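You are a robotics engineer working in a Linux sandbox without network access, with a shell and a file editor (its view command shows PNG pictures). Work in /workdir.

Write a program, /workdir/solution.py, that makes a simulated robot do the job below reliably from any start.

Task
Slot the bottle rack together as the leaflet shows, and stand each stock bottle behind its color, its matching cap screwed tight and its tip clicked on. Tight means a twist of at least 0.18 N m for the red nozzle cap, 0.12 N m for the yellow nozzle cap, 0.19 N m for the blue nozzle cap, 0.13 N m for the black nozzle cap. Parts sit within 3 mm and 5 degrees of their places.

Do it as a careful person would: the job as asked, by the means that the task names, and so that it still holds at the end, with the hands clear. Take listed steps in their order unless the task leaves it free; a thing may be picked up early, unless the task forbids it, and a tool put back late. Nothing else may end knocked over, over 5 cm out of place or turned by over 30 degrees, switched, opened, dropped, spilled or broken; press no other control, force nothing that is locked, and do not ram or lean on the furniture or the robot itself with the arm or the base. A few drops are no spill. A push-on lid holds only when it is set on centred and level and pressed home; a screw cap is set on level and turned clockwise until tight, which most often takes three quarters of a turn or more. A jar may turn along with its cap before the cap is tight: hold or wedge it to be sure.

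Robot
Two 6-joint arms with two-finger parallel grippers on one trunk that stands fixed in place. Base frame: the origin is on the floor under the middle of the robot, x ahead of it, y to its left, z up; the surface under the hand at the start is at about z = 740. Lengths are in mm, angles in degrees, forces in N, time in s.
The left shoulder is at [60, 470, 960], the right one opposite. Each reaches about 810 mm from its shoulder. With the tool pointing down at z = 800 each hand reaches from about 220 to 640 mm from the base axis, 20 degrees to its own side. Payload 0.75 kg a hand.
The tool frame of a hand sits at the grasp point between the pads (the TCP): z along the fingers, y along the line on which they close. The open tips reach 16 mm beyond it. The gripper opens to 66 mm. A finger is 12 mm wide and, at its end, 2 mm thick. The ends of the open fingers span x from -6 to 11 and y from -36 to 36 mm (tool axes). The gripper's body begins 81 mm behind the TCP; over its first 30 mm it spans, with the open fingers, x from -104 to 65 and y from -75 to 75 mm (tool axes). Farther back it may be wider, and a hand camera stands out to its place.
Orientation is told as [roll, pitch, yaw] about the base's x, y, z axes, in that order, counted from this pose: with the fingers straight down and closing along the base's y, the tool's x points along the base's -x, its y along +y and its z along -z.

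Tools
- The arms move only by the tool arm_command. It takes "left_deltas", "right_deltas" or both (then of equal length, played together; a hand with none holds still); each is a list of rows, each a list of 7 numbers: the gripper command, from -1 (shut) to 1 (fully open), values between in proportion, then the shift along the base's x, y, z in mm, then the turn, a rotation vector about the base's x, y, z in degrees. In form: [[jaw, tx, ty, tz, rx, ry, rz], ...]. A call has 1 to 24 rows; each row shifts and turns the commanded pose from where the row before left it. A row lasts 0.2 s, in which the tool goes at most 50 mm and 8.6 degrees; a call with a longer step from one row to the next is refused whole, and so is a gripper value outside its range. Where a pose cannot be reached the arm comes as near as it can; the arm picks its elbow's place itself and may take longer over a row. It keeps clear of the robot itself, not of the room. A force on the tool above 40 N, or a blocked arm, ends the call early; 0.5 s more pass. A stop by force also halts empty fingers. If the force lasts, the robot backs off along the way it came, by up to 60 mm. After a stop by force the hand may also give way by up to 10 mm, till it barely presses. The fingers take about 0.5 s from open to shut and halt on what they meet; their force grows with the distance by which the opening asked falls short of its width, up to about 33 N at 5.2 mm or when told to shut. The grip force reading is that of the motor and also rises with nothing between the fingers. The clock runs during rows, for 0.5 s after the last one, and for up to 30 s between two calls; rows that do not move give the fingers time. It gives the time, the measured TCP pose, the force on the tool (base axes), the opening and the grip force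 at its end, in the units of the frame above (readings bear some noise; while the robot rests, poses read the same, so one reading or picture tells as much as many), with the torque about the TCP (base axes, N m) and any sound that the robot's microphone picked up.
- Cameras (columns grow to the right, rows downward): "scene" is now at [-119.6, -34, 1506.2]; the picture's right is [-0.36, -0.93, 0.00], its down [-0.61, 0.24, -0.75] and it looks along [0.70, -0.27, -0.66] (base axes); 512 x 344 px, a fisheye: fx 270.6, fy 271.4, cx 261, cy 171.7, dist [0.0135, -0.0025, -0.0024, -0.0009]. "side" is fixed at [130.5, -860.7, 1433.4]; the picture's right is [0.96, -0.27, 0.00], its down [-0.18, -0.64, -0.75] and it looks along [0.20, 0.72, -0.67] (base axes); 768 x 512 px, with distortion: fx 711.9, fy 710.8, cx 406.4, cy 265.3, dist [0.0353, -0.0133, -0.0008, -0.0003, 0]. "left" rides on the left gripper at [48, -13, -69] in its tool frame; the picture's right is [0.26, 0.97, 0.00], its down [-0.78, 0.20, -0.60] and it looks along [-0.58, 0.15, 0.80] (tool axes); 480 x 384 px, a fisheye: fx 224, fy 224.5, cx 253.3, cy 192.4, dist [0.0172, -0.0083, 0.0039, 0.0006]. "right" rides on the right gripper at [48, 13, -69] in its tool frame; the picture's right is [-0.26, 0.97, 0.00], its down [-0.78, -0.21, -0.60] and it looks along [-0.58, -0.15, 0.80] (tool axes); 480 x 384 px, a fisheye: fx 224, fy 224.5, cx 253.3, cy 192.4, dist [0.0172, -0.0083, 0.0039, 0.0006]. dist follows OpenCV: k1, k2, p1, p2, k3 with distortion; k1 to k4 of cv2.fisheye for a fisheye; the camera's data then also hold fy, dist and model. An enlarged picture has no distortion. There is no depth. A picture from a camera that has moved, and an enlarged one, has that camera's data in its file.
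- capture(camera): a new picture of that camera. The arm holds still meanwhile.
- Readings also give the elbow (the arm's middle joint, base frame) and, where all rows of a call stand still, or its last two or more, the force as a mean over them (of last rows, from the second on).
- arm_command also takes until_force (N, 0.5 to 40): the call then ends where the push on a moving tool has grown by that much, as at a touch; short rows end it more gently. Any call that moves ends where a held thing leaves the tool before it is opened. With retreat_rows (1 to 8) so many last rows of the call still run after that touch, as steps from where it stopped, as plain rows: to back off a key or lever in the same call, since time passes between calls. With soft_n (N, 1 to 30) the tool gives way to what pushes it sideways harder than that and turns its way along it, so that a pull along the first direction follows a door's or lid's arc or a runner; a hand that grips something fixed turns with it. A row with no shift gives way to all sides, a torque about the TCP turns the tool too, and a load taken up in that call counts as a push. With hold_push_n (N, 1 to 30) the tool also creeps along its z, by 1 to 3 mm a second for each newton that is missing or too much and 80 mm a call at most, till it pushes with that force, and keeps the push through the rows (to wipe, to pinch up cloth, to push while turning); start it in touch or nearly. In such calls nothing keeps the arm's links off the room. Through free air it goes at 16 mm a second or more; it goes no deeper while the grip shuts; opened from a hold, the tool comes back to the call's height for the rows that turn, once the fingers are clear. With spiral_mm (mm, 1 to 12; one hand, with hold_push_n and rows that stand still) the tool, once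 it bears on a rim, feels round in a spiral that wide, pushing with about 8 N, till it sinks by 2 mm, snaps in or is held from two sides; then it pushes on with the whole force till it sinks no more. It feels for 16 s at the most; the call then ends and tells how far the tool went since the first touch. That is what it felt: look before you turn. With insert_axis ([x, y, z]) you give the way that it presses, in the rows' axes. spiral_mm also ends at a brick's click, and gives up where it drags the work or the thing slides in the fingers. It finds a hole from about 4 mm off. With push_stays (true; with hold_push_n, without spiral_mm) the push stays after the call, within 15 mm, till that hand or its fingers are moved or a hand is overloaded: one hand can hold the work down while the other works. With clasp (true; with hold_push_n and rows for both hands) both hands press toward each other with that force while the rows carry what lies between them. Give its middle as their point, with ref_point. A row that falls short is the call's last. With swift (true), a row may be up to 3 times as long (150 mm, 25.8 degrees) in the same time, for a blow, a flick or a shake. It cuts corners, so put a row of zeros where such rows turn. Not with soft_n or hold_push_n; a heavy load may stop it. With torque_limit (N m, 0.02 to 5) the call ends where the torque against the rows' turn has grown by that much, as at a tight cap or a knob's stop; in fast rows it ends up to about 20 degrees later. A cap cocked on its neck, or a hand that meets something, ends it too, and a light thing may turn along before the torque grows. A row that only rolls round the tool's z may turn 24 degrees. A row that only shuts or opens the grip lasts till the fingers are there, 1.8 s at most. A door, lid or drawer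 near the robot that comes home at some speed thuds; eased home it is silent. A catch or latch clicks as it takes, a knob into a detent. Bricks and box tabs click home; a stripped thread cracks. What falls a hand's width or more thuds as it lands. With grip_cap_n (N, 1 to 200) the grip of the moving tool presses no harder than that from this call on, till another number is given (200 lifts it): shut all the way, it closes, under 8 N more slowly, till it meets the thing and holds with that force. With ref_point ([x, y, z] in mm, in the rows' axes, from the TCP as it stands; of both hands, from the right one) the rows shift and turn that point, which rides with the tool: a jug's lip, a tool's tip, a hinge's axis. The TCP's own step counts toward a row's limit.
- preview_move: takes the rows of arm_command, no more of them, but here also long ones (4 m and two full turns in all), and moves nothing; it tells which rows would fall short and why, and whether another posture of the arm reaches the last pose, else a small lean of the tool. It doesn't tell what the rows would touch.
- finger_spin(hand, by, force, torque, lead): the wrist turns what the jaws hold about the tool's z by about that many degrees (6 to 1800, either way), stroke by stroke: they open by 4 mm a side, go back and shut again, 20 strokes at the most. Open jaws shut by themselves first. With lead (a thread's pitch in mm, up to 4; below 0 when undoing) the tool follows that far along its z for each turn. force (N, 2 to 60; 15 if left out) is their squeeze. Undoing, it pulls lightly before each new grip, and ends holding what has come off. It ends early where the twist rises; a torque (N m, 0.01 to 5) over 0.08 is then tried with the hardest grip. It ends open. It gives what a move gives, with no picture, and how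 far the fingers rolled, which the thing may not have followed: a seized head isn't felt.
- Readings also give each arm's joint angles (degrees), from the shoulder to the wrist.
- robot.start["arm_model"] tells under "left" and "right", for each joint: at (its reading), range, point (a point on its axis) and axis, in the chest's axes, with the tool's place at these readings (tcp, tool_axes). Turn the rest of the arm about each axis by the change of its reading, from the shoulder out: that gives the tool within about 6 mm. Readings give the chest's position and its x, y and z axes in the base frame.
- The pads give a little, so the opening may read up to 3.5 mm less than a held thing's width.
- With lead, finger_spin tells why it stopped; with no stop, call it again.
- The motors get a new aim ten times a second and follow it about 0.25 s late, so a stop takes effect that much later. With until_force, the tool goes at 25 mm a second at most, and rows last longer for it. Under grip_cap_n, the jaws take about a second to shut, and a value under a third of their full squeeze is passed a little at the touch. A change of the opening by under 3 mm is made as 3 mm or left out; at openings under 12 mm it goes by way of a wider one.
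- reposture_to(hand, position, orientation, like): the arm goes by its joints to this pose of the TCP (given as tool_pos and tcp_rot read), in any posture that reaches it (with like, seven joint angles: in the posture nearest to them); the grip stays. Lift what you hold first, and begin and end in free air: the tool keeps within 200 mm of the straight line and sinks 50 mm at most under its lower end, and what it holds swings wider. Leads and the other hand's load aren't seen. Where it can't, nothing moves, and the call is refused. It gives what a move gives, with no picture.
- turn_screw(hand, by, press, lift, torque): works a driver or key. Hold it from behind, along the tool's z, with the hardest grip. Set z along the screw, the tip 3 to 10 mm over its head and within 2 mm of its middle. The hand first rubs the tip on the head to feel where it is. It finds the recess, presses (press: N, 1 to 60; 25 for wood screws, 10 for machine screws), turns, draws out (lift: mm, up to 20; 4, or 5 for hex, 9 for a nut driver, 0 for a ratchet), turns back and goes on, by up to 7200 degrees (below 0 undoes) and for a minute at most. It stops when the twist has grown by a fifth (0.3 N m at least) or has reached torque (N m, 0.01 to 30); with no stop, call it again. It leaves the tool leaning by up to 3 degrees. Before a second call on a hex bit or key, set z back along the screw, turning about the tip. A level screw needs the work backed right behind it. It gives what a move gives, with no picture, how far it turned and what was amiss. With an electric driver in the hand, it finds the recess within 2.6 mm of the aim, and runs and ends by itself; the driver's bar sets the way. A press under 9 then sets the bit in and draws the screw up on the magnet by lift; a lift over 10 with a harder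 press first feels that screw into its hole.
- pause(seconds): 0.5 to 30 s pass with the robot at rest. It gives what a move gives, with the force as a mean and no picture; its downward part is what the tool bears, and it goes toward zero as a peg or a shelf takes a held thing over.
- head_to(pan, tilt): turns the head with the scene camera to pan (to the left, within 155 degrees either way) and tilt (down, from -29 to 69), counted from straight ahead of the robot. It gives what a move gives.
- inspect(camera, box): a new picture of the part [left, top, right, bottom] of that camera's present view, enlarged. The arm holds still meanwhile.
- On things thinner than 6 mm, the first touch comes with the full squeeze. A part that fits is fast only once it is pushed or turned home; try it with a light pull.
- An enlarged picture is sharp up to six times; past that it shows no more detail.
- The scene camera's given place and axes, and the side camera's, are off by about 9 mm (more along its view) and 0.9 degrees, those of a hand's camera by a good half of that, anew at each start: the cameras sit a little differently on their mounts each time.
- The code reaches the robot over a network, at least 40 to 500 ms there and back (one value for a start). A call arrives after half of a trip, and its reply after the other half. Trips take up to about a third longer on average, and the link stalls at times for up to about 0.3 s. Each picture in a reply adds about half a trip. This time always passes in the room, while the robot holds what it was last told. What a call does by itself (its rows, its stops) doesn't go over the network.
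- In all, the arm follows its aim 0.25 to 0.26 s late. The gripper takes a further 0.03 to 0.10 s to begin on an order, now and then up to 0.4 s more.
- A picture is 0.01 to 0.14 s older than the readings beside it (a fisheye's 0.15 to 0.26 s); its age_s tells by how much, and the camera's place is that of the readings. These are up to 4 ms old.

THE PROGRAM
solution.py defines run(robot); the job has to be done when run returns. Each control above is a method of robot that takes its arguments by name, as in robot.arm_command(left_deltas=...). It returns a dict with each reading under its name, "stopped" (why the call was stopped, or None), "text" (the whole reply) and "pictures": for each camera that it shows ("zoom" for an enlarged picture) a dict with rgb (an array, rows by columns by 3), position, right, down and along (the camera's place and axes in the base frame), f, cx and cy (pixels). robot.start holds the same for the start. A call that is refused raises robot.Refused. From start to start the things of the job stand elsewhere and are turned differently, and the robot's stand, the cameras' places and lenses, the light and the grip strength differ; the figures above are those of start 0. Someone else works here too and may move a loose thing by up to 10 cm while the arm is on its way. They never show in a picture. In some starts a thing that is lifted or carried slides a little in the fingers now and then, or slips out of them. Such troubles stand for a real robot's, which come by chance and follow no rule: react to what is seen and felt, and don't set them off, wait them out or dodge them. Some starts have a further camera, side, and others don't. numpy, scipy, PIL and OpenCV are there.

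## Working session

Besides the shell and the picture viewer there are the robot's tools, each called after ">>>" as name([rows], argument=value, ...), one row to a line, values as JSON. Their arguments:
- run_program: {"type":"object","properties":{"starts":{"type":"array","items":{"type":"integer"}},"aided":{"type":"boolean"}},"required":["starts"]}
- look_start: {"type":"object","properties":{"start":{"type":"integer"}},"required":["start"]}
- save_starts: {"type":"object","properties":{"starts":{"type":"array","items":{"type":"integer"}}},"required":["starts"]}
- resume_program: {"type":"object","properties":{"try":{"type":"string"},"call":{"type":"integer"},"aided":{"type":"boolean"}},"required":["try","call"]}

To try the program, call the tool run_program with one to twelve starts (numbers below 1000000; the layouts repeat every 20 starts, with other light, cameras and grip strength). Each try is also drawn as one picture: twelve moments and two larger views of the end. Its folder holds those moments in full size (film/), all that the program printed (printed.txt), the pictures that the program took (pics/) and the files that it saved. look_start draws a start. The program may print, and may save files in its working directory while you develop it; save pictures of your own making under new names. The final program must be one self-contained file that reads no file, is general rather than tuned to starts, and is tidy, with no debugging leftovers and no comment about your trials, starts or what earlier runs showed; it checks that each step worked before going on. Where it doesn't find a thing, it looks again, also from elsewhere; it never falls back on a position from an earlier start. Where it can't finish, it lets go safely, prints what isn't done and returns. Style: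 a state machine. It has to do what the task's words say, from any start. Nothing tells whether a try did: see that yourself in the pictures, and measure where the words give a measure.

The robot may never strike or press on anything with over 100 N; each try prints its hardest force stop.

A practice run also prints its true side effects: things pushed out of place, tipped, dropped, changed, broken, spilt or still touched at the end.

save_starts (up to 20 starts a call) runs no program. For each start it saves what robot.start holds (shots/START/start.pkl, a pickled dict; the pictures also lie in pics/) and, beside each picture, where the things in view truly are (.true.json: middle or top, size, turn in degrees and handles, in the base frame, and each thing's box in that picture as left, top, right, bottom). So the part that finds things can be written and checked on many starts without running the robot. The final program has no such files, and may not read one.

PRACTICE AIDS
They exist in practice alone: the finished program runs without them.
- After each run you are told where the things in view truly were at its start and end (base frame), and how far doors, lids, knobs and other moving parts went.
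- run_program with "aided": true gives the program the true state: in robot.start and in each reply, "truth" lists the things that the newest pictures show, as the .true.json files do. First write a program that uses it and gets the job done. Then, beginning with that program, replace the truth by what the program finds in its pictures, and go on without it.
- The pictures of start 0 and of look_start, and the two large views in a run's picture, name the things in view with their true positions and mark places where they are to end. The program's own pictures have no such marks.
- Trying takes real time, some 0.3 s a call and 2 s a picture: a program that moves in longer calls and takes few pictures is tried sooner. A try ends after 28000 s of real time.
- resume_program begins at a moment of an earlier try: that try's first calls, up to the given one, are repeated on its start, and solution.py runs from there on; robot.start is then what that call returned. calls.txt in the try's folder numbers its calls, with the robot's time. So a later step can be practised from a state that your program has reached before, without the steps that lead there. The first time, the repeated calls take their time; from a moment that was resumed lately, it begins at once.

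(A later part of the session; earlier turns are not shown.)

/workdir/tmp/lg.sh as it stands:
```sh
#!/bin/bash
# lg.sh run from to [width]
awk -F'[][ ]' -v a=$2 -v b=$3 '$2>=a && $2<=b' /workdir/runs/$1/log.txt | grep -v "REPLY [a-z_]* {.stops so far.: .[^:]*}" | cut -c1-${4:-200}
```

```bash
cd /workdir && tmp/lg.sh 034_start213 925 1125 200 | grep -v "BIAS\|REPLY" | head -150
```

```text
[926 1372]   look base 0.62/63 [-0.5 -1.5  0.2 -0.1  0.1 -0.2] | blue bottle 0.57/23 [-0.9 -2.4  0.4 -0.7  0.2 -0.2] | blue cap 0.89/63 [-0.6 -1.1  0.8 -1.4  0.2 -0.2] | HELD 0.71/17 [-0.6 -0.  -0.4  
[927 1376]   go 22.0 [ 2.3  2.4 22.   0.1  0.  -0.1] [-6.3, -8.0, 4.2]
[928 1376]   look base 0.60/50 [ 0.3 -0.8  0.4 -0.2  0.   0.1] | blue bottle 0.57/21 [ 0.3 -0.8  0.6 -0.6  0.1  0.1] | blue cap 0.80/55 [ 0.5  0.4  1.  -1.  -0.1  0.1] | HELD 0.83/18 [-0.6  0.  -0.5 -
[934 1382]   hover [ 0.2  0.3 20.7  0.1  0.   0.1]
[935 1384]   go 8.0 [-1.4  0.9 16.   0.3  0.9  0.1] [-5.5, -7.7, 8.5]
[936 1385]   go 22.0 [-0.3 -0.  21.6  0.   0.2 -0. ] [6.7, 7.9, -6.5]
[937 1385]   look base 0.55/56 [-0.3  0.1  0.5 -0.   0.1 -0.3] | blue bottle 0.64/22 [-0.3  0.8  0.8 -0.4  0.2 -0.3] | blue cap 0.73/59 [-0.   1.5  1.1 -0.5  0.2 -0.3] | HELD 0.78/18 [-0.7  0.  -0.5 -
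[937 1385]   hover [-0.3 -0.1 21.4  0.2 -0.3  0.3]
[938 1389]   go 8.0 [-1.   0.4 15.8  0.7  0.7  0.1] [-5.0, -7.8, 6.9]
[939 1390]   go 22.0 al2.0 ac0.0 [ 0.5 -1.7 20.2  0.3 -0.2  0.3] [7.2, 8.3, -6.8]
[940 1390]   look base 0.54/61 [-0.  -0.3  0.4 -0.1  0.1  0.1] | blue bottle 0.52/23 [-0.1 -0.8  0.7 -0.9  0.   0.1] | blue cap 0.90/58 [ 0.   0.8  1.1 -1.7 -0.2  0.1] | HELD 0.82/17 [-0.7 -0.  -0.3  
[946 1397]   hover [ 1.8 -0.6 19.9 -0.1 -0.2  0. ]
[947 1398]   go 8.0 al2.0 ac0.0 [ 0.7  1.6 15.8  0.4  0.7  0.1] [-5.9, -7.0, 6.7]
[948 1400]   go 22.0 al-2.0 ac0.0 [-1.3  2.3 20.9 -0.  -0.1 -0.2] [6.3, 6.5, -6.5]
[949 1400]   look base 0.56/57 [ 5.3 -0.3  0.4 -0.3 -0.2  0.2] | blue bottle 0.71/21 [ 1.9 -0.9  0.9 -1.6 -0.7  0.2] | blue cap 0.78/59 [ 0.6  1.7  1.3 -2.6 -0.6  0.2] | HELD 0.88/17 [-1.2 -0.2  0.8  
[954 1405]   hover [-2.1 -0.1 19.8  0.1  0.5  0. ]
[955 1407]   go 8.0 al-2.0 ac0.0 [-3.   1.3 15.   0.3  0.7  0. ] [-5.2, -6.8, 7.4]
[956 1408]   go 22.0 al1.0 ac1.7 [ 0.3  1.6 23.4 -0.1 -0.   0.3] [5.8, 7.9, -6.4]
[957 1408]   look base 0.53/58 [-0.  -0.1  0.4 -0.3 -0.   0.1] | blue bottle 0.68/19 [-1.1  0.4  0.8 -1.4 -0.3  0.1] | blue cap 0.86/56 [-1.8  2.8  1.2 -2.2 -0.4  0.1] | HELD 0.76/17 [ 0.1  0.  -0.5 -
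[961 1413]   hover [ 0.7  1.6 20.8  0.2  0.1  0.2]
[962 1415]   go 8.0 al1.0 ac1.7 [-0.   3.4 15.7  0.2  0.9 -0.1] [-4.8, -5.7, 6.5]
[963 1416]   go 22.0 al-1.0 ac-1.7 [-0.6 -0.6 21.  -0.2  0.1 -0.2] [7.2, 7.6, -5.6]
[964 1416]   look base 0.53/62 [-3.5  0.2  0.7 -0.1  0.1 -0.1] | blue bottle 0.57/21 [-1.5  1.8  1.  -0.3  0.5 -0.1] | blue cap 0.80/56 [-0.7  2.4  1.3 -0.1  0.4 -0.1] | HELD 0.82/17 [ 0.1  0.  -0.4  
[967 1420]   hover [-1.1 -2.1 20.5  0.1 -0.1 -0.2]
[968 1422]   go 8.0 al-1.0 ac-1.7 [-1.5 -1.8 15.3  0.3  0.7  0.2] [-6.0, -7.1, 7.6]
[969 1423]   go 22.0 al-1.0 ac1.7 [-1.8 -0.  20.4 -0.1 -0.1  0. ] [-1.2, -0.3, -6.1]
[970 1423]   look base 0.60/55 [-1.1  0.7  0.8 -0.1  0.1  0.3] | blue bottle 0.64/22 [ 0.3  0.6  1.1 -0.1  0.5  0.3] | blue cap 0.76/59 [ 1.1  0.9  1.6 -0.1  0.4  0.3] | HELD 0.67/18 [-0.1  0.  -0.2 -
[972 1426]   hover [-1.1  1.6 20.4  0.1 -0.1 -0.5]
[973 1428]   go 8.0 al-1.0 ac1.7 [-1.1  2.2 14.7  0.1  0.6 -0. ] [-6.1, -6.7, 6.6]
[974 1429]   go 22.0 al1.0 ac-1.7 [ 1.5 -0.6 21.2 -0.1 -0.1 -0.1] [7.1, 8.2, -6.6]
[975 1429]   look base 0.65/57 [-0.6 -0.4  0.4 -0.2  0.1 -0.4] | blue bottle 0.67/21 [ 0.4 -0.7  0.6 -0.6  0.3 -0.4] | blue cap 0.91/57 [ 0.9  0.5  1.  -1.2  0.2 -0.4] | HELD 0.94/17 [-0.   0.1 -0.2 -
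[981 1436]   hover [ 1.9 -0.3 20.5 -0.  -0.  -0.1]
[982 1438]   go 8.0 al1.0 ac-1.7 [ 0.2 -1.  15.4  0.4  0.8  0.2] [-4.2, -6.7, 5.4]
[982 1438] STATE RECOVER click the blue tip on the blue tip does not go into its place
[984 1440] STATE FIT click the blue tip on 
[986 1442]   look base 0.58/64 [-0.1  0.1  0.3 -0.3  0.2  0. ] | blue bottle 0.54/24 [ 0.2 -0.1  0.4 -0.8  0.2  0. ] | blue cap 0.96/54 [ 0.5  1.4  0.6 -1.5  0.1  0. ] | HELD 0.94/16 [-0.5 -0.2  1.1  
[987 1445]   go 22.0 [-0.7  0.4 19.7  0.1 -0.4 -0.1] [-3.6, -3.4, 2.3]
[988 1445]   look base 0.61/51 [ 0.  -0.3  0.3 -0.3  0.1 -0.2] | blue bottle 0.58/19 [ 0.5 -0.5  0.4 -1.   0.1 -0.2] | blue cap 0.93/54 [ 0.5  1.4  0.8 -1.9 -0.1 -0.2] | HELD 0.84/19 [ 0.3 -0.  -0.6  
[989 1447]   hover [-0.   0.2 20.4  0.3 -0.2  0.3]
[990 1449]   go 8.0 [-1.2  1.8 15.5  0.1  0.8 -0.1] [-4.4, -5.2, 7.4]
[991 1450]   go 22.0 [ 0.5  1.3 20.2 -0.2  0.1 -0.2] [6.1, 8.5, -6.8]
[992 1450]   look base 0.57/49 [ 0.4  0.4  0.5 -0.2  0.   0.2] | blue bottle 0.52/21 [ 0.4  0.4  0.9 -1.  -0.   0.2] | blue cap 0.94/49 [ 0.4  2.1  1.2 -1.6 -0.2  0.2] | HELD 0.74/19 [ 0.2 -0.1 -0.5  
[993 1453]   hover [ 0.1 -0.4 20.1 -0.1 -0.2 -0.1]
[994 1454]   go 8.0 [-1.6  0.4 14.8  0.3  0.9  0.2] [-6.2, -6.1, 7.4]
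[995 1456]   go 22.0 al2.0 ac0.0 [ 1.1 -0.8 20.6  0.  -0.1  0.1] [6.6, 8.6, -6.8]
[996 1456]   look base 0.65/55 [-0.7  0.   0.3 -0.3  0.1 -0.1] | blue bottle 0.50/20 [-0.4  0.1  0.6 -1.   0.1 -0.1] | blue cap 0.95/55 [-0.2  2.   1.  -1.7  0.  -0.1] | HELD 0.89/19 [ 0.3  0.  -0.7 -
[999 1460]   hover [ 2.3  0.1 20.2  0.1 -0.2 -0.3]
[1000 1462]   go 8.0 al2.0 ac0.0 [ 1.1  0.7 15.2  0.5  0.6 -0. ] [-4.7, -4.9, 6.2]
[1001 1463]   go 22.0 al-2.0 ac0.0 [-1.7  1.8 21.7  0.  -0.2 -0.3] [-0.2, 0.1, -4.8]
[1002 1463]   look base 0.52/44 [ 0.4 -0.   0.6 -0.3  0.   0. ] | blue bottle 0.52/21 [ 0.4  0.1  1.  -1.1 -0.   0. ] | blue cap 0.91/57 [ 0.3  2.   1.3 -1.7 -0.3  0. ] | HELD 0.82/17 [ 0.3  0.1 -0.8 
[1003 1465]   hover [-1.8  0.3 21.3  0.2 -0.2  0.3]
[1004 1467]   go 8.0 al-2.0 ac0.0 [-2.4  1.3 14.8  0.4  0.6  0. ] [-4.9, -6.2, 7.5]
[1005 1468]   go 22.0 al1.0 ac1.7 [ 1.1  1.5 20.8  0.2  0.  -0. ] [6.0, 7.9, -7.4]
[1006 1468]   look base 0.57/56 [-0.1 -0.   0.4 -0.2  0.1  0. ] | blue bottle 0.57/21 [-0.1  0.4  0.7 -0.8  0.1  0. ] | blue cap 0.90/52 [ 0.   2.   1.  -1.2 -0.1  0. ] | HELD 0.83/18 [ 0.2 -0.  -0.6 
[1007 1471]   hover [ 0.8  1.7 20.  -0.  -0.4 -0.2]
[1008 1472]   go 8.0 al1.0 ac1.7 [-0.4  2.2 15.2  0.1  0.8  0.2] [-5.2, -6.2, 7.7]
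[1009 1474]   go 22.0 al-1.0 ac-1.7 [-0.5 -1.3 20.9 -0.1  0.   0.1] [7.4, 7.7, -6.0]
[1010 1474]   look base 0.60/57 [-0.4  0.2  0.3 -0.2  0.1  0. ] | blue bottle 0.50/22 [-0.4  0.8  0.5 -0.6  0.3  0. ] | blue cap 0.75/55 [ 0.1  1.9  0.8 -0.7  0.3  0. ] | HELD 0.83/18 [ 0.3  0.  -0.6 
[1013 1478]   hover [-0.7 -1.9 21.2  0.2 -0.6 -0.1]
[1014 1480]   go 8.0 al-1.0 ac-1.7 [-2.1 -1.8 15.7  0.4  0.7  0.2] [-4.7, -5.0, 7.3]
[1015 1481]   go 22.0 al-1.0 ac1.7 [-1.5  0.5 23.1  0.3  0.2  0. ] [2.1, 3.9, -4.7]
[1016 1481]   look base 0.53/53 [ 0.6 -0.4  0.4 -0.4  0.  -0.2] | blue bottle 0.57/21 [ 0.9 -1.   0.5 -1.3  0.  -0.2] | blue cap 0.78/60 [ 0.8  1.2  0.9 -2.3 -0.3 -0.2] | HELD 0.88/17 [-0.2 -0.1  0.4 
[1017 1483]   go 22.0 al-1.0 ac1.7 [ 0.4  1.5 20.6 -0.4 -0.1 -0.2] [6.4, 8.1, -7.1]
[1018 1483]   look base 0.69/45 [ 0.6 -0.1  0.5 -0.3 -0.   0.3] | blue bottle 0.60/20 [ 0.   0.1  0.8 -1.  -0.1  0.3] | blue cap 0.87/55 [-0.1  1.9  1.1 -1.4 -0.3  0.3] | HELD 0.89/18 [ 0.8  0.1 -2.3 
[1019 1486]   go 22.0 al-1.0 ac1.7 [-0.7 -1.4 21.  -0.2 -0.4  0. ] [-6.6, -6.9, 5.1]
[1020 1486]   look base 0.57/53 [-0.9  0.8  0.7 -0.   0.2 -0.2] | blue bottle 0.52/23 [-0.6  1.6  1.1 -0.3  0.4 -0.2] | blue cap 0.80/59 [ 0.1  2.2  1.5 -0.2  0.3 -0.2] | HELD 0.94/17 [-1.6 -0.4  2.8 
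[1023 1490]   hover [-0.7  1.7 19.3  0.   0.2  0.1]
[1024 1492]   go 8.0 al-1.0 ac1.7 [-1.1  2.6 13.6  0.1  0.8 -0. ] [-3.9, -7.1, 5.1]
[1025 1493]   go 22.0 al1.0 ac-1.7 [ 1.  -0.  21.8 -0.2  0.1 -0.3] [7.4, 7.8, -6.9]
[1026 1493]   look base 0.58/55 [ 0.1 -0.5  0.6 -0.2  0.1 -0. ] | blue bottle 0.62/21 [ 0.  -0.8  1.  -0.7  0.2 -0. ] | blue cap 0.89/55 [ 0.5  0.6  1.4 -1.2  0.  -0. ] | HELD 1.00/18 [ 0.8  0.1 -1.4 
[1030 1498]   hover [ 1.1 -2.  20.5  0.   0.1  0.2]
[1031 1500]   go 8.0 al1.0 ac-1.7 [ 0.3 -0.8 14.2  0.3  0.8 -0.1] [-6.4, -7.2, 6.0]
[1031 1500] STATE RECOVER click the blue tip on the blue tip does not go into its place
[1033 1503] STATE FIT click the blue tip on 
[1035 1504]   look base 0.55/58 [ 0.  -0.   0.5 -0.2  0.1 -0.1] | blue bottle 0.50/26 [ 0.1  0.2  0.8 -0.7  0.2 -0.1] | blue cap 0.93/61 [ 0.3  1.6  1.2 -1.1  0.2 -0.1] | HELD 1.00/16 [-0.1  0.1 -0.  
[1036 1507]   go 22.0 [ 0.5 -0.4 18.9  0.2 -0.6 -0.1] [-6.0, -7.2, 4.9]
[1037 1507]   look base 0.61/51 [ 0.5  0.1  0.6 -0.1  0.1  0.2] | blue bottle 0.62/21 [ 0.2 -0.   1.  -0.6  0.1  0.2] | blue cap 0.87/53 [ 0.5  1.1  1.4 -0.9 -0.   0.2] | HELD 0.94/17 [ 0.1 -0.1 -0.  
[1043 1513]   hover [-0.2  0.6 20.6  0.1 -0.  -0.3]
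[1044 1515]   go 8.0 [-0.7  0.7 14.6  0.3  0.8 -0. ] [-4.7, -6.8, 7.5]
[1045 1516]   go 22.0 [-0.  -0.5 19.7 -0.2 -0.   0.1] [5.2, 7.5, -5.9]
[1046 1516]   look base 0.60/55 [-1.9 -0.5  0.4 -0.2  0.1  0.1] | blue bottle 0.59/22 [-1.  -0.4  0.7 -0.7  0.3  0.1] | blue cap 0.80/55 [-0.4  1.   0.9 -1.1  0.   0.1] | HELD 0.86/14 [-0.1  0.1  0.  
[1046 1516]   hover [-0.   0.4 19.9 -0.1  0.3 -0. ]
[1047 1520]   go 8.0 [ 0.1  1.4 14.9  0.1  0.9 -0.3] [-5.7, -6.4, 6.6]
[1048 1521]   go 22.0 al2.0 ac0.0 [ 2.1  0.2 20.9 -0.1  0.3  0.2] [6.4, 8.3, -5.7]
[1049 1521]   look base 0.65/57 [ 1.   0.4  0.6 -0.2  0.1 -0.3] | blue bottle 0.59/22 [ 1.3  0.3  1.  -0.9  0.1 -0.3] | blue cap 0.91/54 [ 1.5  1.9  1.4 -1.7 -0.1 -0.3] | HELD 0.94/16 [-0.1  0.1  0.1 
[1055 1528]   hover [ 2.7  0.9 19.8 -0.2 -0.  -0. ]
[1056 1530]   go 8.0 al2.0 ac0.0 [ 1.5  0.8 14.3 -0.1  0.6  0.2] [-5.1, -7.4, 7.2]
[1057 1531]   go 22.0 al-2.0 ac0.0 [-1.6  0.1 19.4 -0.3 -0.1  0.1] [4.7, 5.1, -7.0]
[1058 1531]   look base 0.53/53 [-1.  -0.3  0.6 -0.3  0.1  0.1] | blue bottle 0.65/23 [-0.8 -0.1  0.9 -1.   0.3  0.1] | blue cap 0.78/55 [-0.3  1.7  1.2 -1.4  0.1  0.1] | HELD 0.88/17 [ 0.1  0.  -0.3 
[1060 1534]   hover [-1.7 -0.2 19.2  0.  -0.4  0. ]
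[1061 1536]   go 8.0 al-2.0 ac0.0 [-3.4  1.1 14.9  0.2  0.8  0.1] [-5.4, -7.1, 7.5]
[1062 1538]   go 22.0 al1.0 ac1.7 [-0.8  0.9 22.4  0.   0.   0.1] [5.7, 7.9, -6.7]
[1063 1538]   look base 0.58/53 [ 0.6  0.2  0.6 -0.2  0.1 -0.1] | blue bottle 0.59/22 [ 0.8  0.5  0.9 -0.8  0.1 -0.1] | blue cap 0.72/58 [ 0.9  1.9  1.3 -1.2 -0.1 -0.1] | HELD 0.93/15 [-0.1  0.   0.  
[1069 1545]   hover [ 0.3  1.  19.9 -0.1  0.   0.1]
[1070 1546]   go 8.0 al1.0 ac1.7 [ 0.4  1.4 14.5  0.5  0.6  0.1] [-5.5, -7.2, 6.1]
[1071 1548]   go 22.0 al-1.0 ac-1.7 [ 0.3 -0.1 21.8  0.3  0.2 -0.2] [7.1, 8.5, -6.5]
[1072 1548]   look base 0.54/52 [ 0.1  0.1  0.7 -0.1  0.1  0.1] | blue bottle 0.59/22 [ 0.1  0.4  1.  -0.5  0.2  0.1] | blue cap 0.75/57 [ 0.4  1.3  1.4 -0.6  0.1  0.1] | HELD 0.93/15 [-0.2 -0.  -0.  
[1077 1553]   hover [-0.8 -1.6 20.   0.2 -0.4 -0. ]
[1078 1555]   go 8.0 al-1.0 ac-1.7 [-1.8 -1.6 14.3  0.2  0.6 -0.1] [-4.8, -6.5, 7.2]
[1079 1556]   go 22.0 al-1.0 ac1.7 [-3.  -0.3 22.  -0.   0.1  0.1] [-0.2, 0.4, -4.5]
[1080 1556]   look base 0.62/52 [ 0.4  0.1  0.6 -0.3  0.1  0.2] | blue bottle 0.57/23 [ 0.7 -0.5  1.  -1.1  0.1  0.2] | blue cap 0.86/58 [ 0.8  1.5  1.4 -2.1 -0.2  0.2] | HELD 0.94/16 [-0.3  0.   0.2 
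[1083 1560]   hover [-1.2  1.8 20.7  0.1  0.1 -0.2]
[1084 1562]   go 8.0 al-1.0 ac1.7 [-1.9  1.1 14.1  0.5  0.8  0.2] [-4.7, -5.1, 6.7]
[1085 1564]   go 22.0 al1.0 ac-1.7 [ 1.3 -2.2 20.7 -0.1  0.1  0.1] [7.4, 7.8, -7.9]
[1086 1564]   look base 0.66/58 [-0.3 -0.1  0.4 -0.2  0.  -0.2] | blue bottle 0.55/22 [-0.7  0.6  0.7 -0.7  0.2 -0.2] | blue cap 0.79/57 [-0.4  1.8  1.  -0.8  0.2 -0.2] | HELD 0.88/16 [ 0.2 -0.  -0.1 
[1092 1570]   hover [ 1.5 -1.8 20.2 -0.  -0.7  0. ]
[1093 1572]   go 8.0 al1.0 ac-1.7 [ 0.5 -0.2 14.9  0.4  0.9 -0.1] [-5.9, -6.4, 7.1]
[1093 1572] STATE RECOVER click the blue tip on the blue tip does not go into its place
[1095 1575] STATE PUT_ASIDE click the blue tip on 
[1096 1575]   look  | HELD 0.94/17 [-0.4 -0.   0.1  0.   0.3 -0. ] [9, 9]
[1104 1589]   look blue tip 0.93/28 [ -16.4  -15.6    0.1    0.     0.  -179. ] [15]
[1104 1589] STATE CHOOSE  
[1104 1589] STATE TAKE click the blue tip on 
[1104 1589] plan blue tip 0 right 23.6 12.5 [55. 54. 63. -3. 63.  8.] [  51.   53.   83.  119.   62. -145.] 90
[1106 1590]   look blue tip 1.00/30 [-0.  -0.6  0.1  0.  -0.   0.7] [18]
[1108 1592]   look blue tip 1.00/37 [-0.  -0.1  0.   0.  -0.   0.1] [22]
[1114 1598]   shut blue tip 11.8 33.1
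[1116 1601] STATE FIT click the blue tip on 
[1119 1608]   look base 0.00/0 [ 0.4  1.5  0.5  0.2  0.1 -0.2] | blue bottle 0.77/5 [ 0.6  2.   0.7  0.6  0.2 -0.2] | blue cap 0.88/94 [ 1.   1.   1.2  1.3  0.2 -0.2] | HELD 0.87/31 [ 0.4 -0.2  0.6  0
[1120 1610]   go 22.0 [ 0.4 -1.3 20.5  0.3 -0.1 -0.3] [-6.3, -7.0, 3.2]
[1121 1610]   look base 0.00/2 [ 0.1  0.6  0.8  0.2 -0.   0.3] | blue bottle 0.83/24 [ 0.8  0.3  1.3  0.7 -0.1  0.3] | blue cap 0.81/96 [ 0.6 -0.8  1.3  1.5 -0.1  0.3] | HELD 0.90/31 [ 0.4 -0.2  0.7  
[1125 1615]   hover [ 0.  -0.1 20.1 -0.2  0.4  0.1]
```

```bash
cd /workdir && tmp/lg.sh 034_start213 895 925 260 | grep -v "BIAS\|REPLY"; tmp/lg.sh 034_start213 1125 1140 200 | grep -v "BIAS"; ls runs/034_start213/o09[012]*; python3 - <<'EOF'
import cv2, numpy as np
ims=[cv2.imread(f'/workdir/runs/034_start213/o{n:04d}.jpg')[130:510,330:710] for n in (937,1046,1104,1121)]
cv2.imwrite('/workdir/tmp/s1.png', cv2.resize(np.hstack(ims),None,fx=1.2,fy=1.2))
EOF
```

```text
[898 1336]   hover [ 1.  -0.4 18.2 -0.2 -0.4  0.1]
[899 1338]   go 8.0 [-1.2  0.9 10.3  0.1  0.5 -0.2] [2.0, 3.3, 4.1]
[900 1339]   go 2 [-2.8  1.4  6.7  0.2  0.8 -0.4] [2.5, 4.6, 6.1]
[901 1340]   press 4 [-1.4  1.1  4.2 -0.1  0.5 -0.2] [3.8, 6.5, 9.8]
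[902 1342]    TEXT ['heard: snap']
[902 1342]   press 8 [ 0.2  0.4 -0.1 -0.3 -0.1 -0.1] [4.6, 6.1, 10.5]
[906 1346] STATE CHECK click the yellow tip on 
[907 1346]   look base 0.77/211 [ 0.2  0.2  1.  -0.1 -0.1 -0.1] | yellow bottle 0.89/35 [-0.3  0.1  1.1  0.3  0.  -0.1] | yellow cap 0.93/28 [-0.1 -0.4  1.1  0.5  0.2 -0.1] | yellow tip 0.81/16 [ 0.2 -0.9  3.1  3.5  2.1 -0.1] [117]
[907 1346] check yellow tip [-0.2  0.3  2. ] 3.5
[907 1346] STATE CHOOSE  
[907 1346] STATE EXAMINE click the blue tip on 
[909 1353] spot blue tip [(0.87, [276.0, -270.0, 754.0], 0)]
[910 1353]   look blue tip 0.93/27 [ 0.  -0.1  0.2  0.  -0.  -0.1] [14]
[910 1353] STATE TAKE click the blue tip on 
[910 1353] plan blue tip 0 right 27.1 12.5 [ 44.  17. 134.  -3.  28.  21.] [ 51.  55.  82. 119.  62.  35.] 90
[912 1355]   look blue tip 1.00/27 [ 0.2  0.1 -0.3 -0.   0.   0.3] [16]
[914 1356]   look blue tip 0.97/30 [-0.8 -0.3 -0.6 -0.   0.  -0.1] [17]
[922 1364]   shut blue tip 11.5 32.6
[924 1367] STATE FIT click the blue tip on 
[1125 1615]   hover [ 0.  -0.1 20.1 -0.2  0.4  0.1]
[1126 1617]   go 8.0 [ 0.9 -1.9 14.9 -0.4 -0.7  0. ] [-6.3, -6.3, 7.9]
[1127 1618]   go 22.0 [-0.3 -1.2 20.9 -0.2 -0.  -0.2] [7.5, 9.1, -6.7]
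[1128 1618]   look base 0.00/0 [-0.1  0.2  0.8  0.2  0.   0. ] | blue bottle 0.68/24 [-0.1  0.2  1.3  0.9 -0.   0. ] | blue cap 0.81/94 [-0.3 -1.2  1.1  1.6 -0.   0. ] | HELD 0.87/31 [ 0.4 -0.2  0.8  
[1132 1622]   hover [-0.1  0.2 19.7 -0.   0.  -0. ]
[1133 1624]   go 8.0 [ 0.9 -1.4 15.  -0.3 -0.8 -0.1] [-4.6, -4.9, 7.3]
[1134 1625]   go 22.0 al2.0 ac0.0 [ 0.6 -1.4 22.1 -0.1 -0.1 -0.2] [6.1, 9.0, -6.5]
[1135 1625]   look base 0.00/0 [ 0.7  0.2  0.6  0.2 -0.1 -0. ] | blue bottle 0.81/19 [ 0.9  0.2  0.9  0.7 -0.4 -0. ] | blue cap 0.79/97 [ 0.2 -1.   1.1  1.6 -0.2 -0. ] | HELD 0.84/31 [ 0.4 -0.3  0.7  
runs/034_start213/o0907.jpg
runs/034_start213/o0910.jpg
runs/034_start213/o0912.jpg
runs/034_start213/o0914.jpg
runs/034_start213/o0926.jpg
runs/034_start213/o0928.jpg
```

View /workdir/tmp/s1.png

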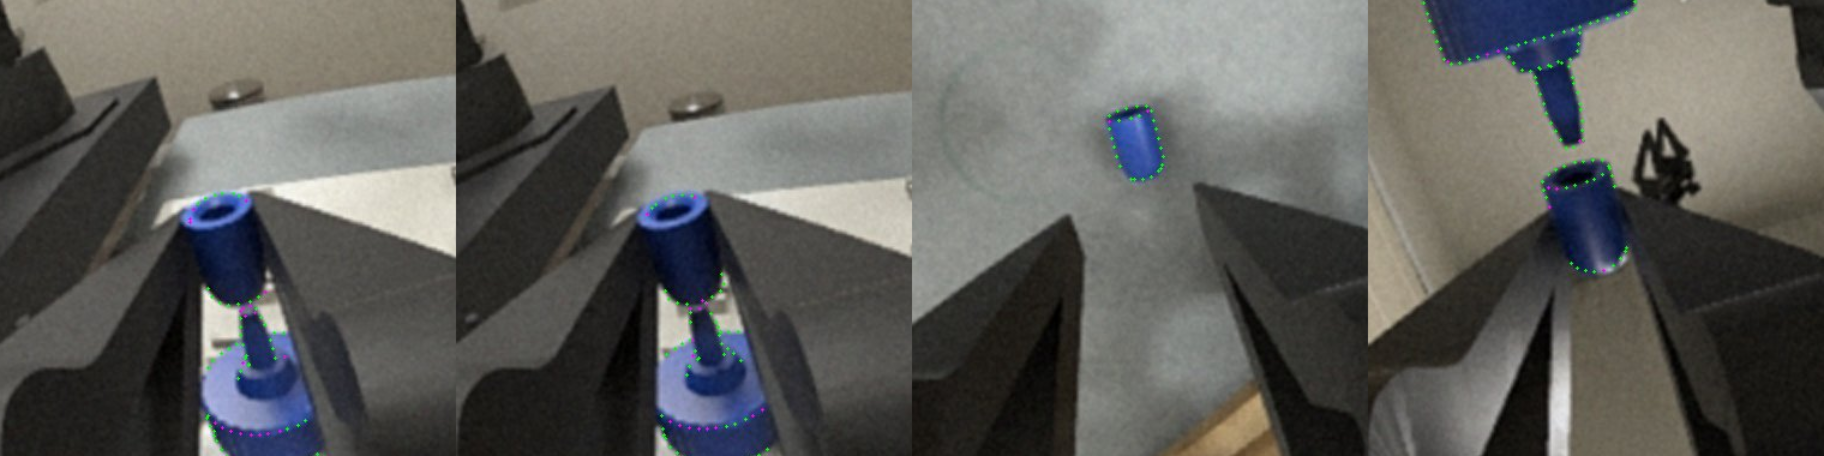

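```bash
cd /workdir && python3 - <<'EOF'
import cv2, numpy as np, glob
ims=[]
for n in (910,912,914):
    a=cv2.imread(f'/workdir/runs/034_start213/o{n:04d}.jpg')[60:440,330:710]; ims.append(a)
fs=sorted(glob.glob('/workdir/runs/034_start213/pics/9[01]*png')); print(fs)
raw=[cv2.resize(cv2.imread(f)[30:220,165:355],None,fx=2,fy=2,interpolation=cv2.INTER_CUBIC) for f in fs if any(k in f for k in ('910_','912_','914_'))]
cv2.imwrite('/workdir/tmp/s1.png', cv2.resize(np.vstack([np.hstack(ims),np.hstack(raw)]),None,fx=1.3,fy=1.3))
EOF
sed -n 1,279p src/e_world.py | sed -n '1,120p'
```

```text
['/workdir/runs/034_start213/pics/900_right.png', '/workdir/runs/034_start213/pics/911_right.png', '/workdir/runs/034_start213/pics/913_right.png']


# ---------------------------------------------------------------- what stands where

TABLE_TOP, MAT_TOP = 740.0, 748.0
TABLE_MIDDLE = vec(380, 0, TABLE_TOP)
PLANAR = [0, 1, 5]
CAMERA_SLACK = np.diag(vec(0.5, 0.5, 0.5, 0.15, 0.15, 0.15) ** 2)


def levelled(T, before):
    """The pose T with the height and tilt that the thing had before."""
    change = T[:3, :3] @ before[:3, :3].T
    return pose((T[0, 3], T[1, 3], before[2, 3]), rot_z(heading(change[:, 0])) @ before[:3, :3])


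def covariance(spread, R=np.eye(3), lever=np.zeros(3)):
    """The covariance, in the base axes, of a pose that shifts along and turns about the axes R,
    which meet `lever` away from it."""
    axes = block_diag(R, R)
    axes[:3, 3:] = np.radians(np.cross(R.T, lever)).T
    return axes @ np.diag(np.square(spread)) @ axes.T


class Thing:
    """A part of the job. It rests by itself at `own`, or sits on a host at `seat`. `shunned` is
    a line along which the fingers failed to close on it."""

    def __init__(self, kind, colour, shape):
        self.kind, self.colour, self.shape = kind, colour, shape
        self.name = f"{colour} {kind}" if colour else kind
        self.round = isinstance(shape, Turned)
        self.own = self.resting = self.host = self.seat = self.last_seen = self.shunned = None
        self.riders, self.decoys, self.fast = [], [], False

    @property
    def T(self):
        return self.own if self.host is None else self.host.T @ self.seat

    @property
    def middle(self):
        return apply(self.T, self.shape.middle)

    @property
    def stands(self):
        return self.T[2, 2] > 0.9

    @property
    def known(self):
        return self.host.known if self.host else self.own is not None

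    @property
    def lineage(self):
        """What carries it, from the table up, and itself."""
        return (self.host.lineage if self.host else []) + [self]

    def put(self, T):
        if self.host is None:
            self.own = T
        else:
            self.seat = inv(self.host.T) @ T

    def rest(self, T):
        self.forget()
        self.own = self.resting = T

    def mount(self, host, seat):
        self.forget()
        self.host, self.seat = host, seat
        host.riders.append(self)

    def fasten(self, seat):
        """Takes it to sit on that seat for good; a bottle keeps its play in the cell."""
        self.fast, self.resting = True, seat
        self.calm()

    def calm(self):
        """Drops what a picture cannot have told: a thing that rests is level, and one that is fast is on its seat."""
        if self.host is None:
            self.own = levelled(self.own, self.resting)
        elif self.fast:
            self.seat = levelled(self.seat, self.resting) if self.kind == "bottle" else self.resting

    def forget(self):
        if self.known:
            self.last_seen = self.middle
        if self.host is not None:
            self.host.riders.remove(self)
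        self.own, self.host, self.shunned, self.fast = None, None, None, False

    def lookalikes(self):
        """Poses that are easily taken for the present one."""
        if self.host is None and (self.kind == "divider" or self.round and not self.stands):
            return [nudged(self.T, vec(0, 0, 0, 0, 0, 180), self.middle)]
        return []

    def parts(self, without=()):
        """Its shape and those of all that it carries."""
        return [(self.shape, np.eye(4))] + [(shape, rider.seat @ place) for rider in self.riders if rider not in without
                                            for shape, place in rider.parts(without)]

    def rests(self):
        """The ways in which it can rest on a level top, with its middle over the origin; standing first."""
        ways = [np.eye(3)] + ([rot_y(90)] if self.round else [] if self.kind == "base" else [rot_x(90), rot_x(-90)])
        return [pose(np.r_[-(R @ self.shape.middle)[:2], -round((self.shape.points @ R[2]).min() - 0.2) if k else 0], R)
                for k, R in enumerate(ways)]


class Table:
    """A map of the bare table top and of the leaflet behind the work, made from a view from the head."""

    CELL, LOW, HIGH = 3.0, vec(150, -600), vec(820, 780)

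    def __init__(self, view, camera, things):
        xs, ys = (np.arange(self.LOW[k], self.HIGH[k], self.CELL) for k in (0, 1))
        grid = np.dstack([*np.meshgrid(xs, ys, indexing="ij"), np.full((len(xs), len(ys)), TABLE_TOP)])
        uv = view.project(apply(inv(camera), grid))
        looks = view.sample(cv2.GaussianBlur(view.features, (0, 0), 1.2), uv)
        base = next(thing for thing in things if thing.kind == "base")
        covered = view.sample(hidden_by(view, camera, [Body(base.shape, base.T)], 4).astype(np.float32), uv)[..., 0]Traceback (most recent call last):
  File "<stdin>", line 7, in <module>
    return _nx.concatenate(arrs, 1, dtype=dtype, casting=casting)
           ~~~~~~~~~~~~~~~^^^^^^^^^^^^^^^^^^^^^^^^^^^^^^^^^^^^^^^
ValueError: need at least one array to concatenate
```

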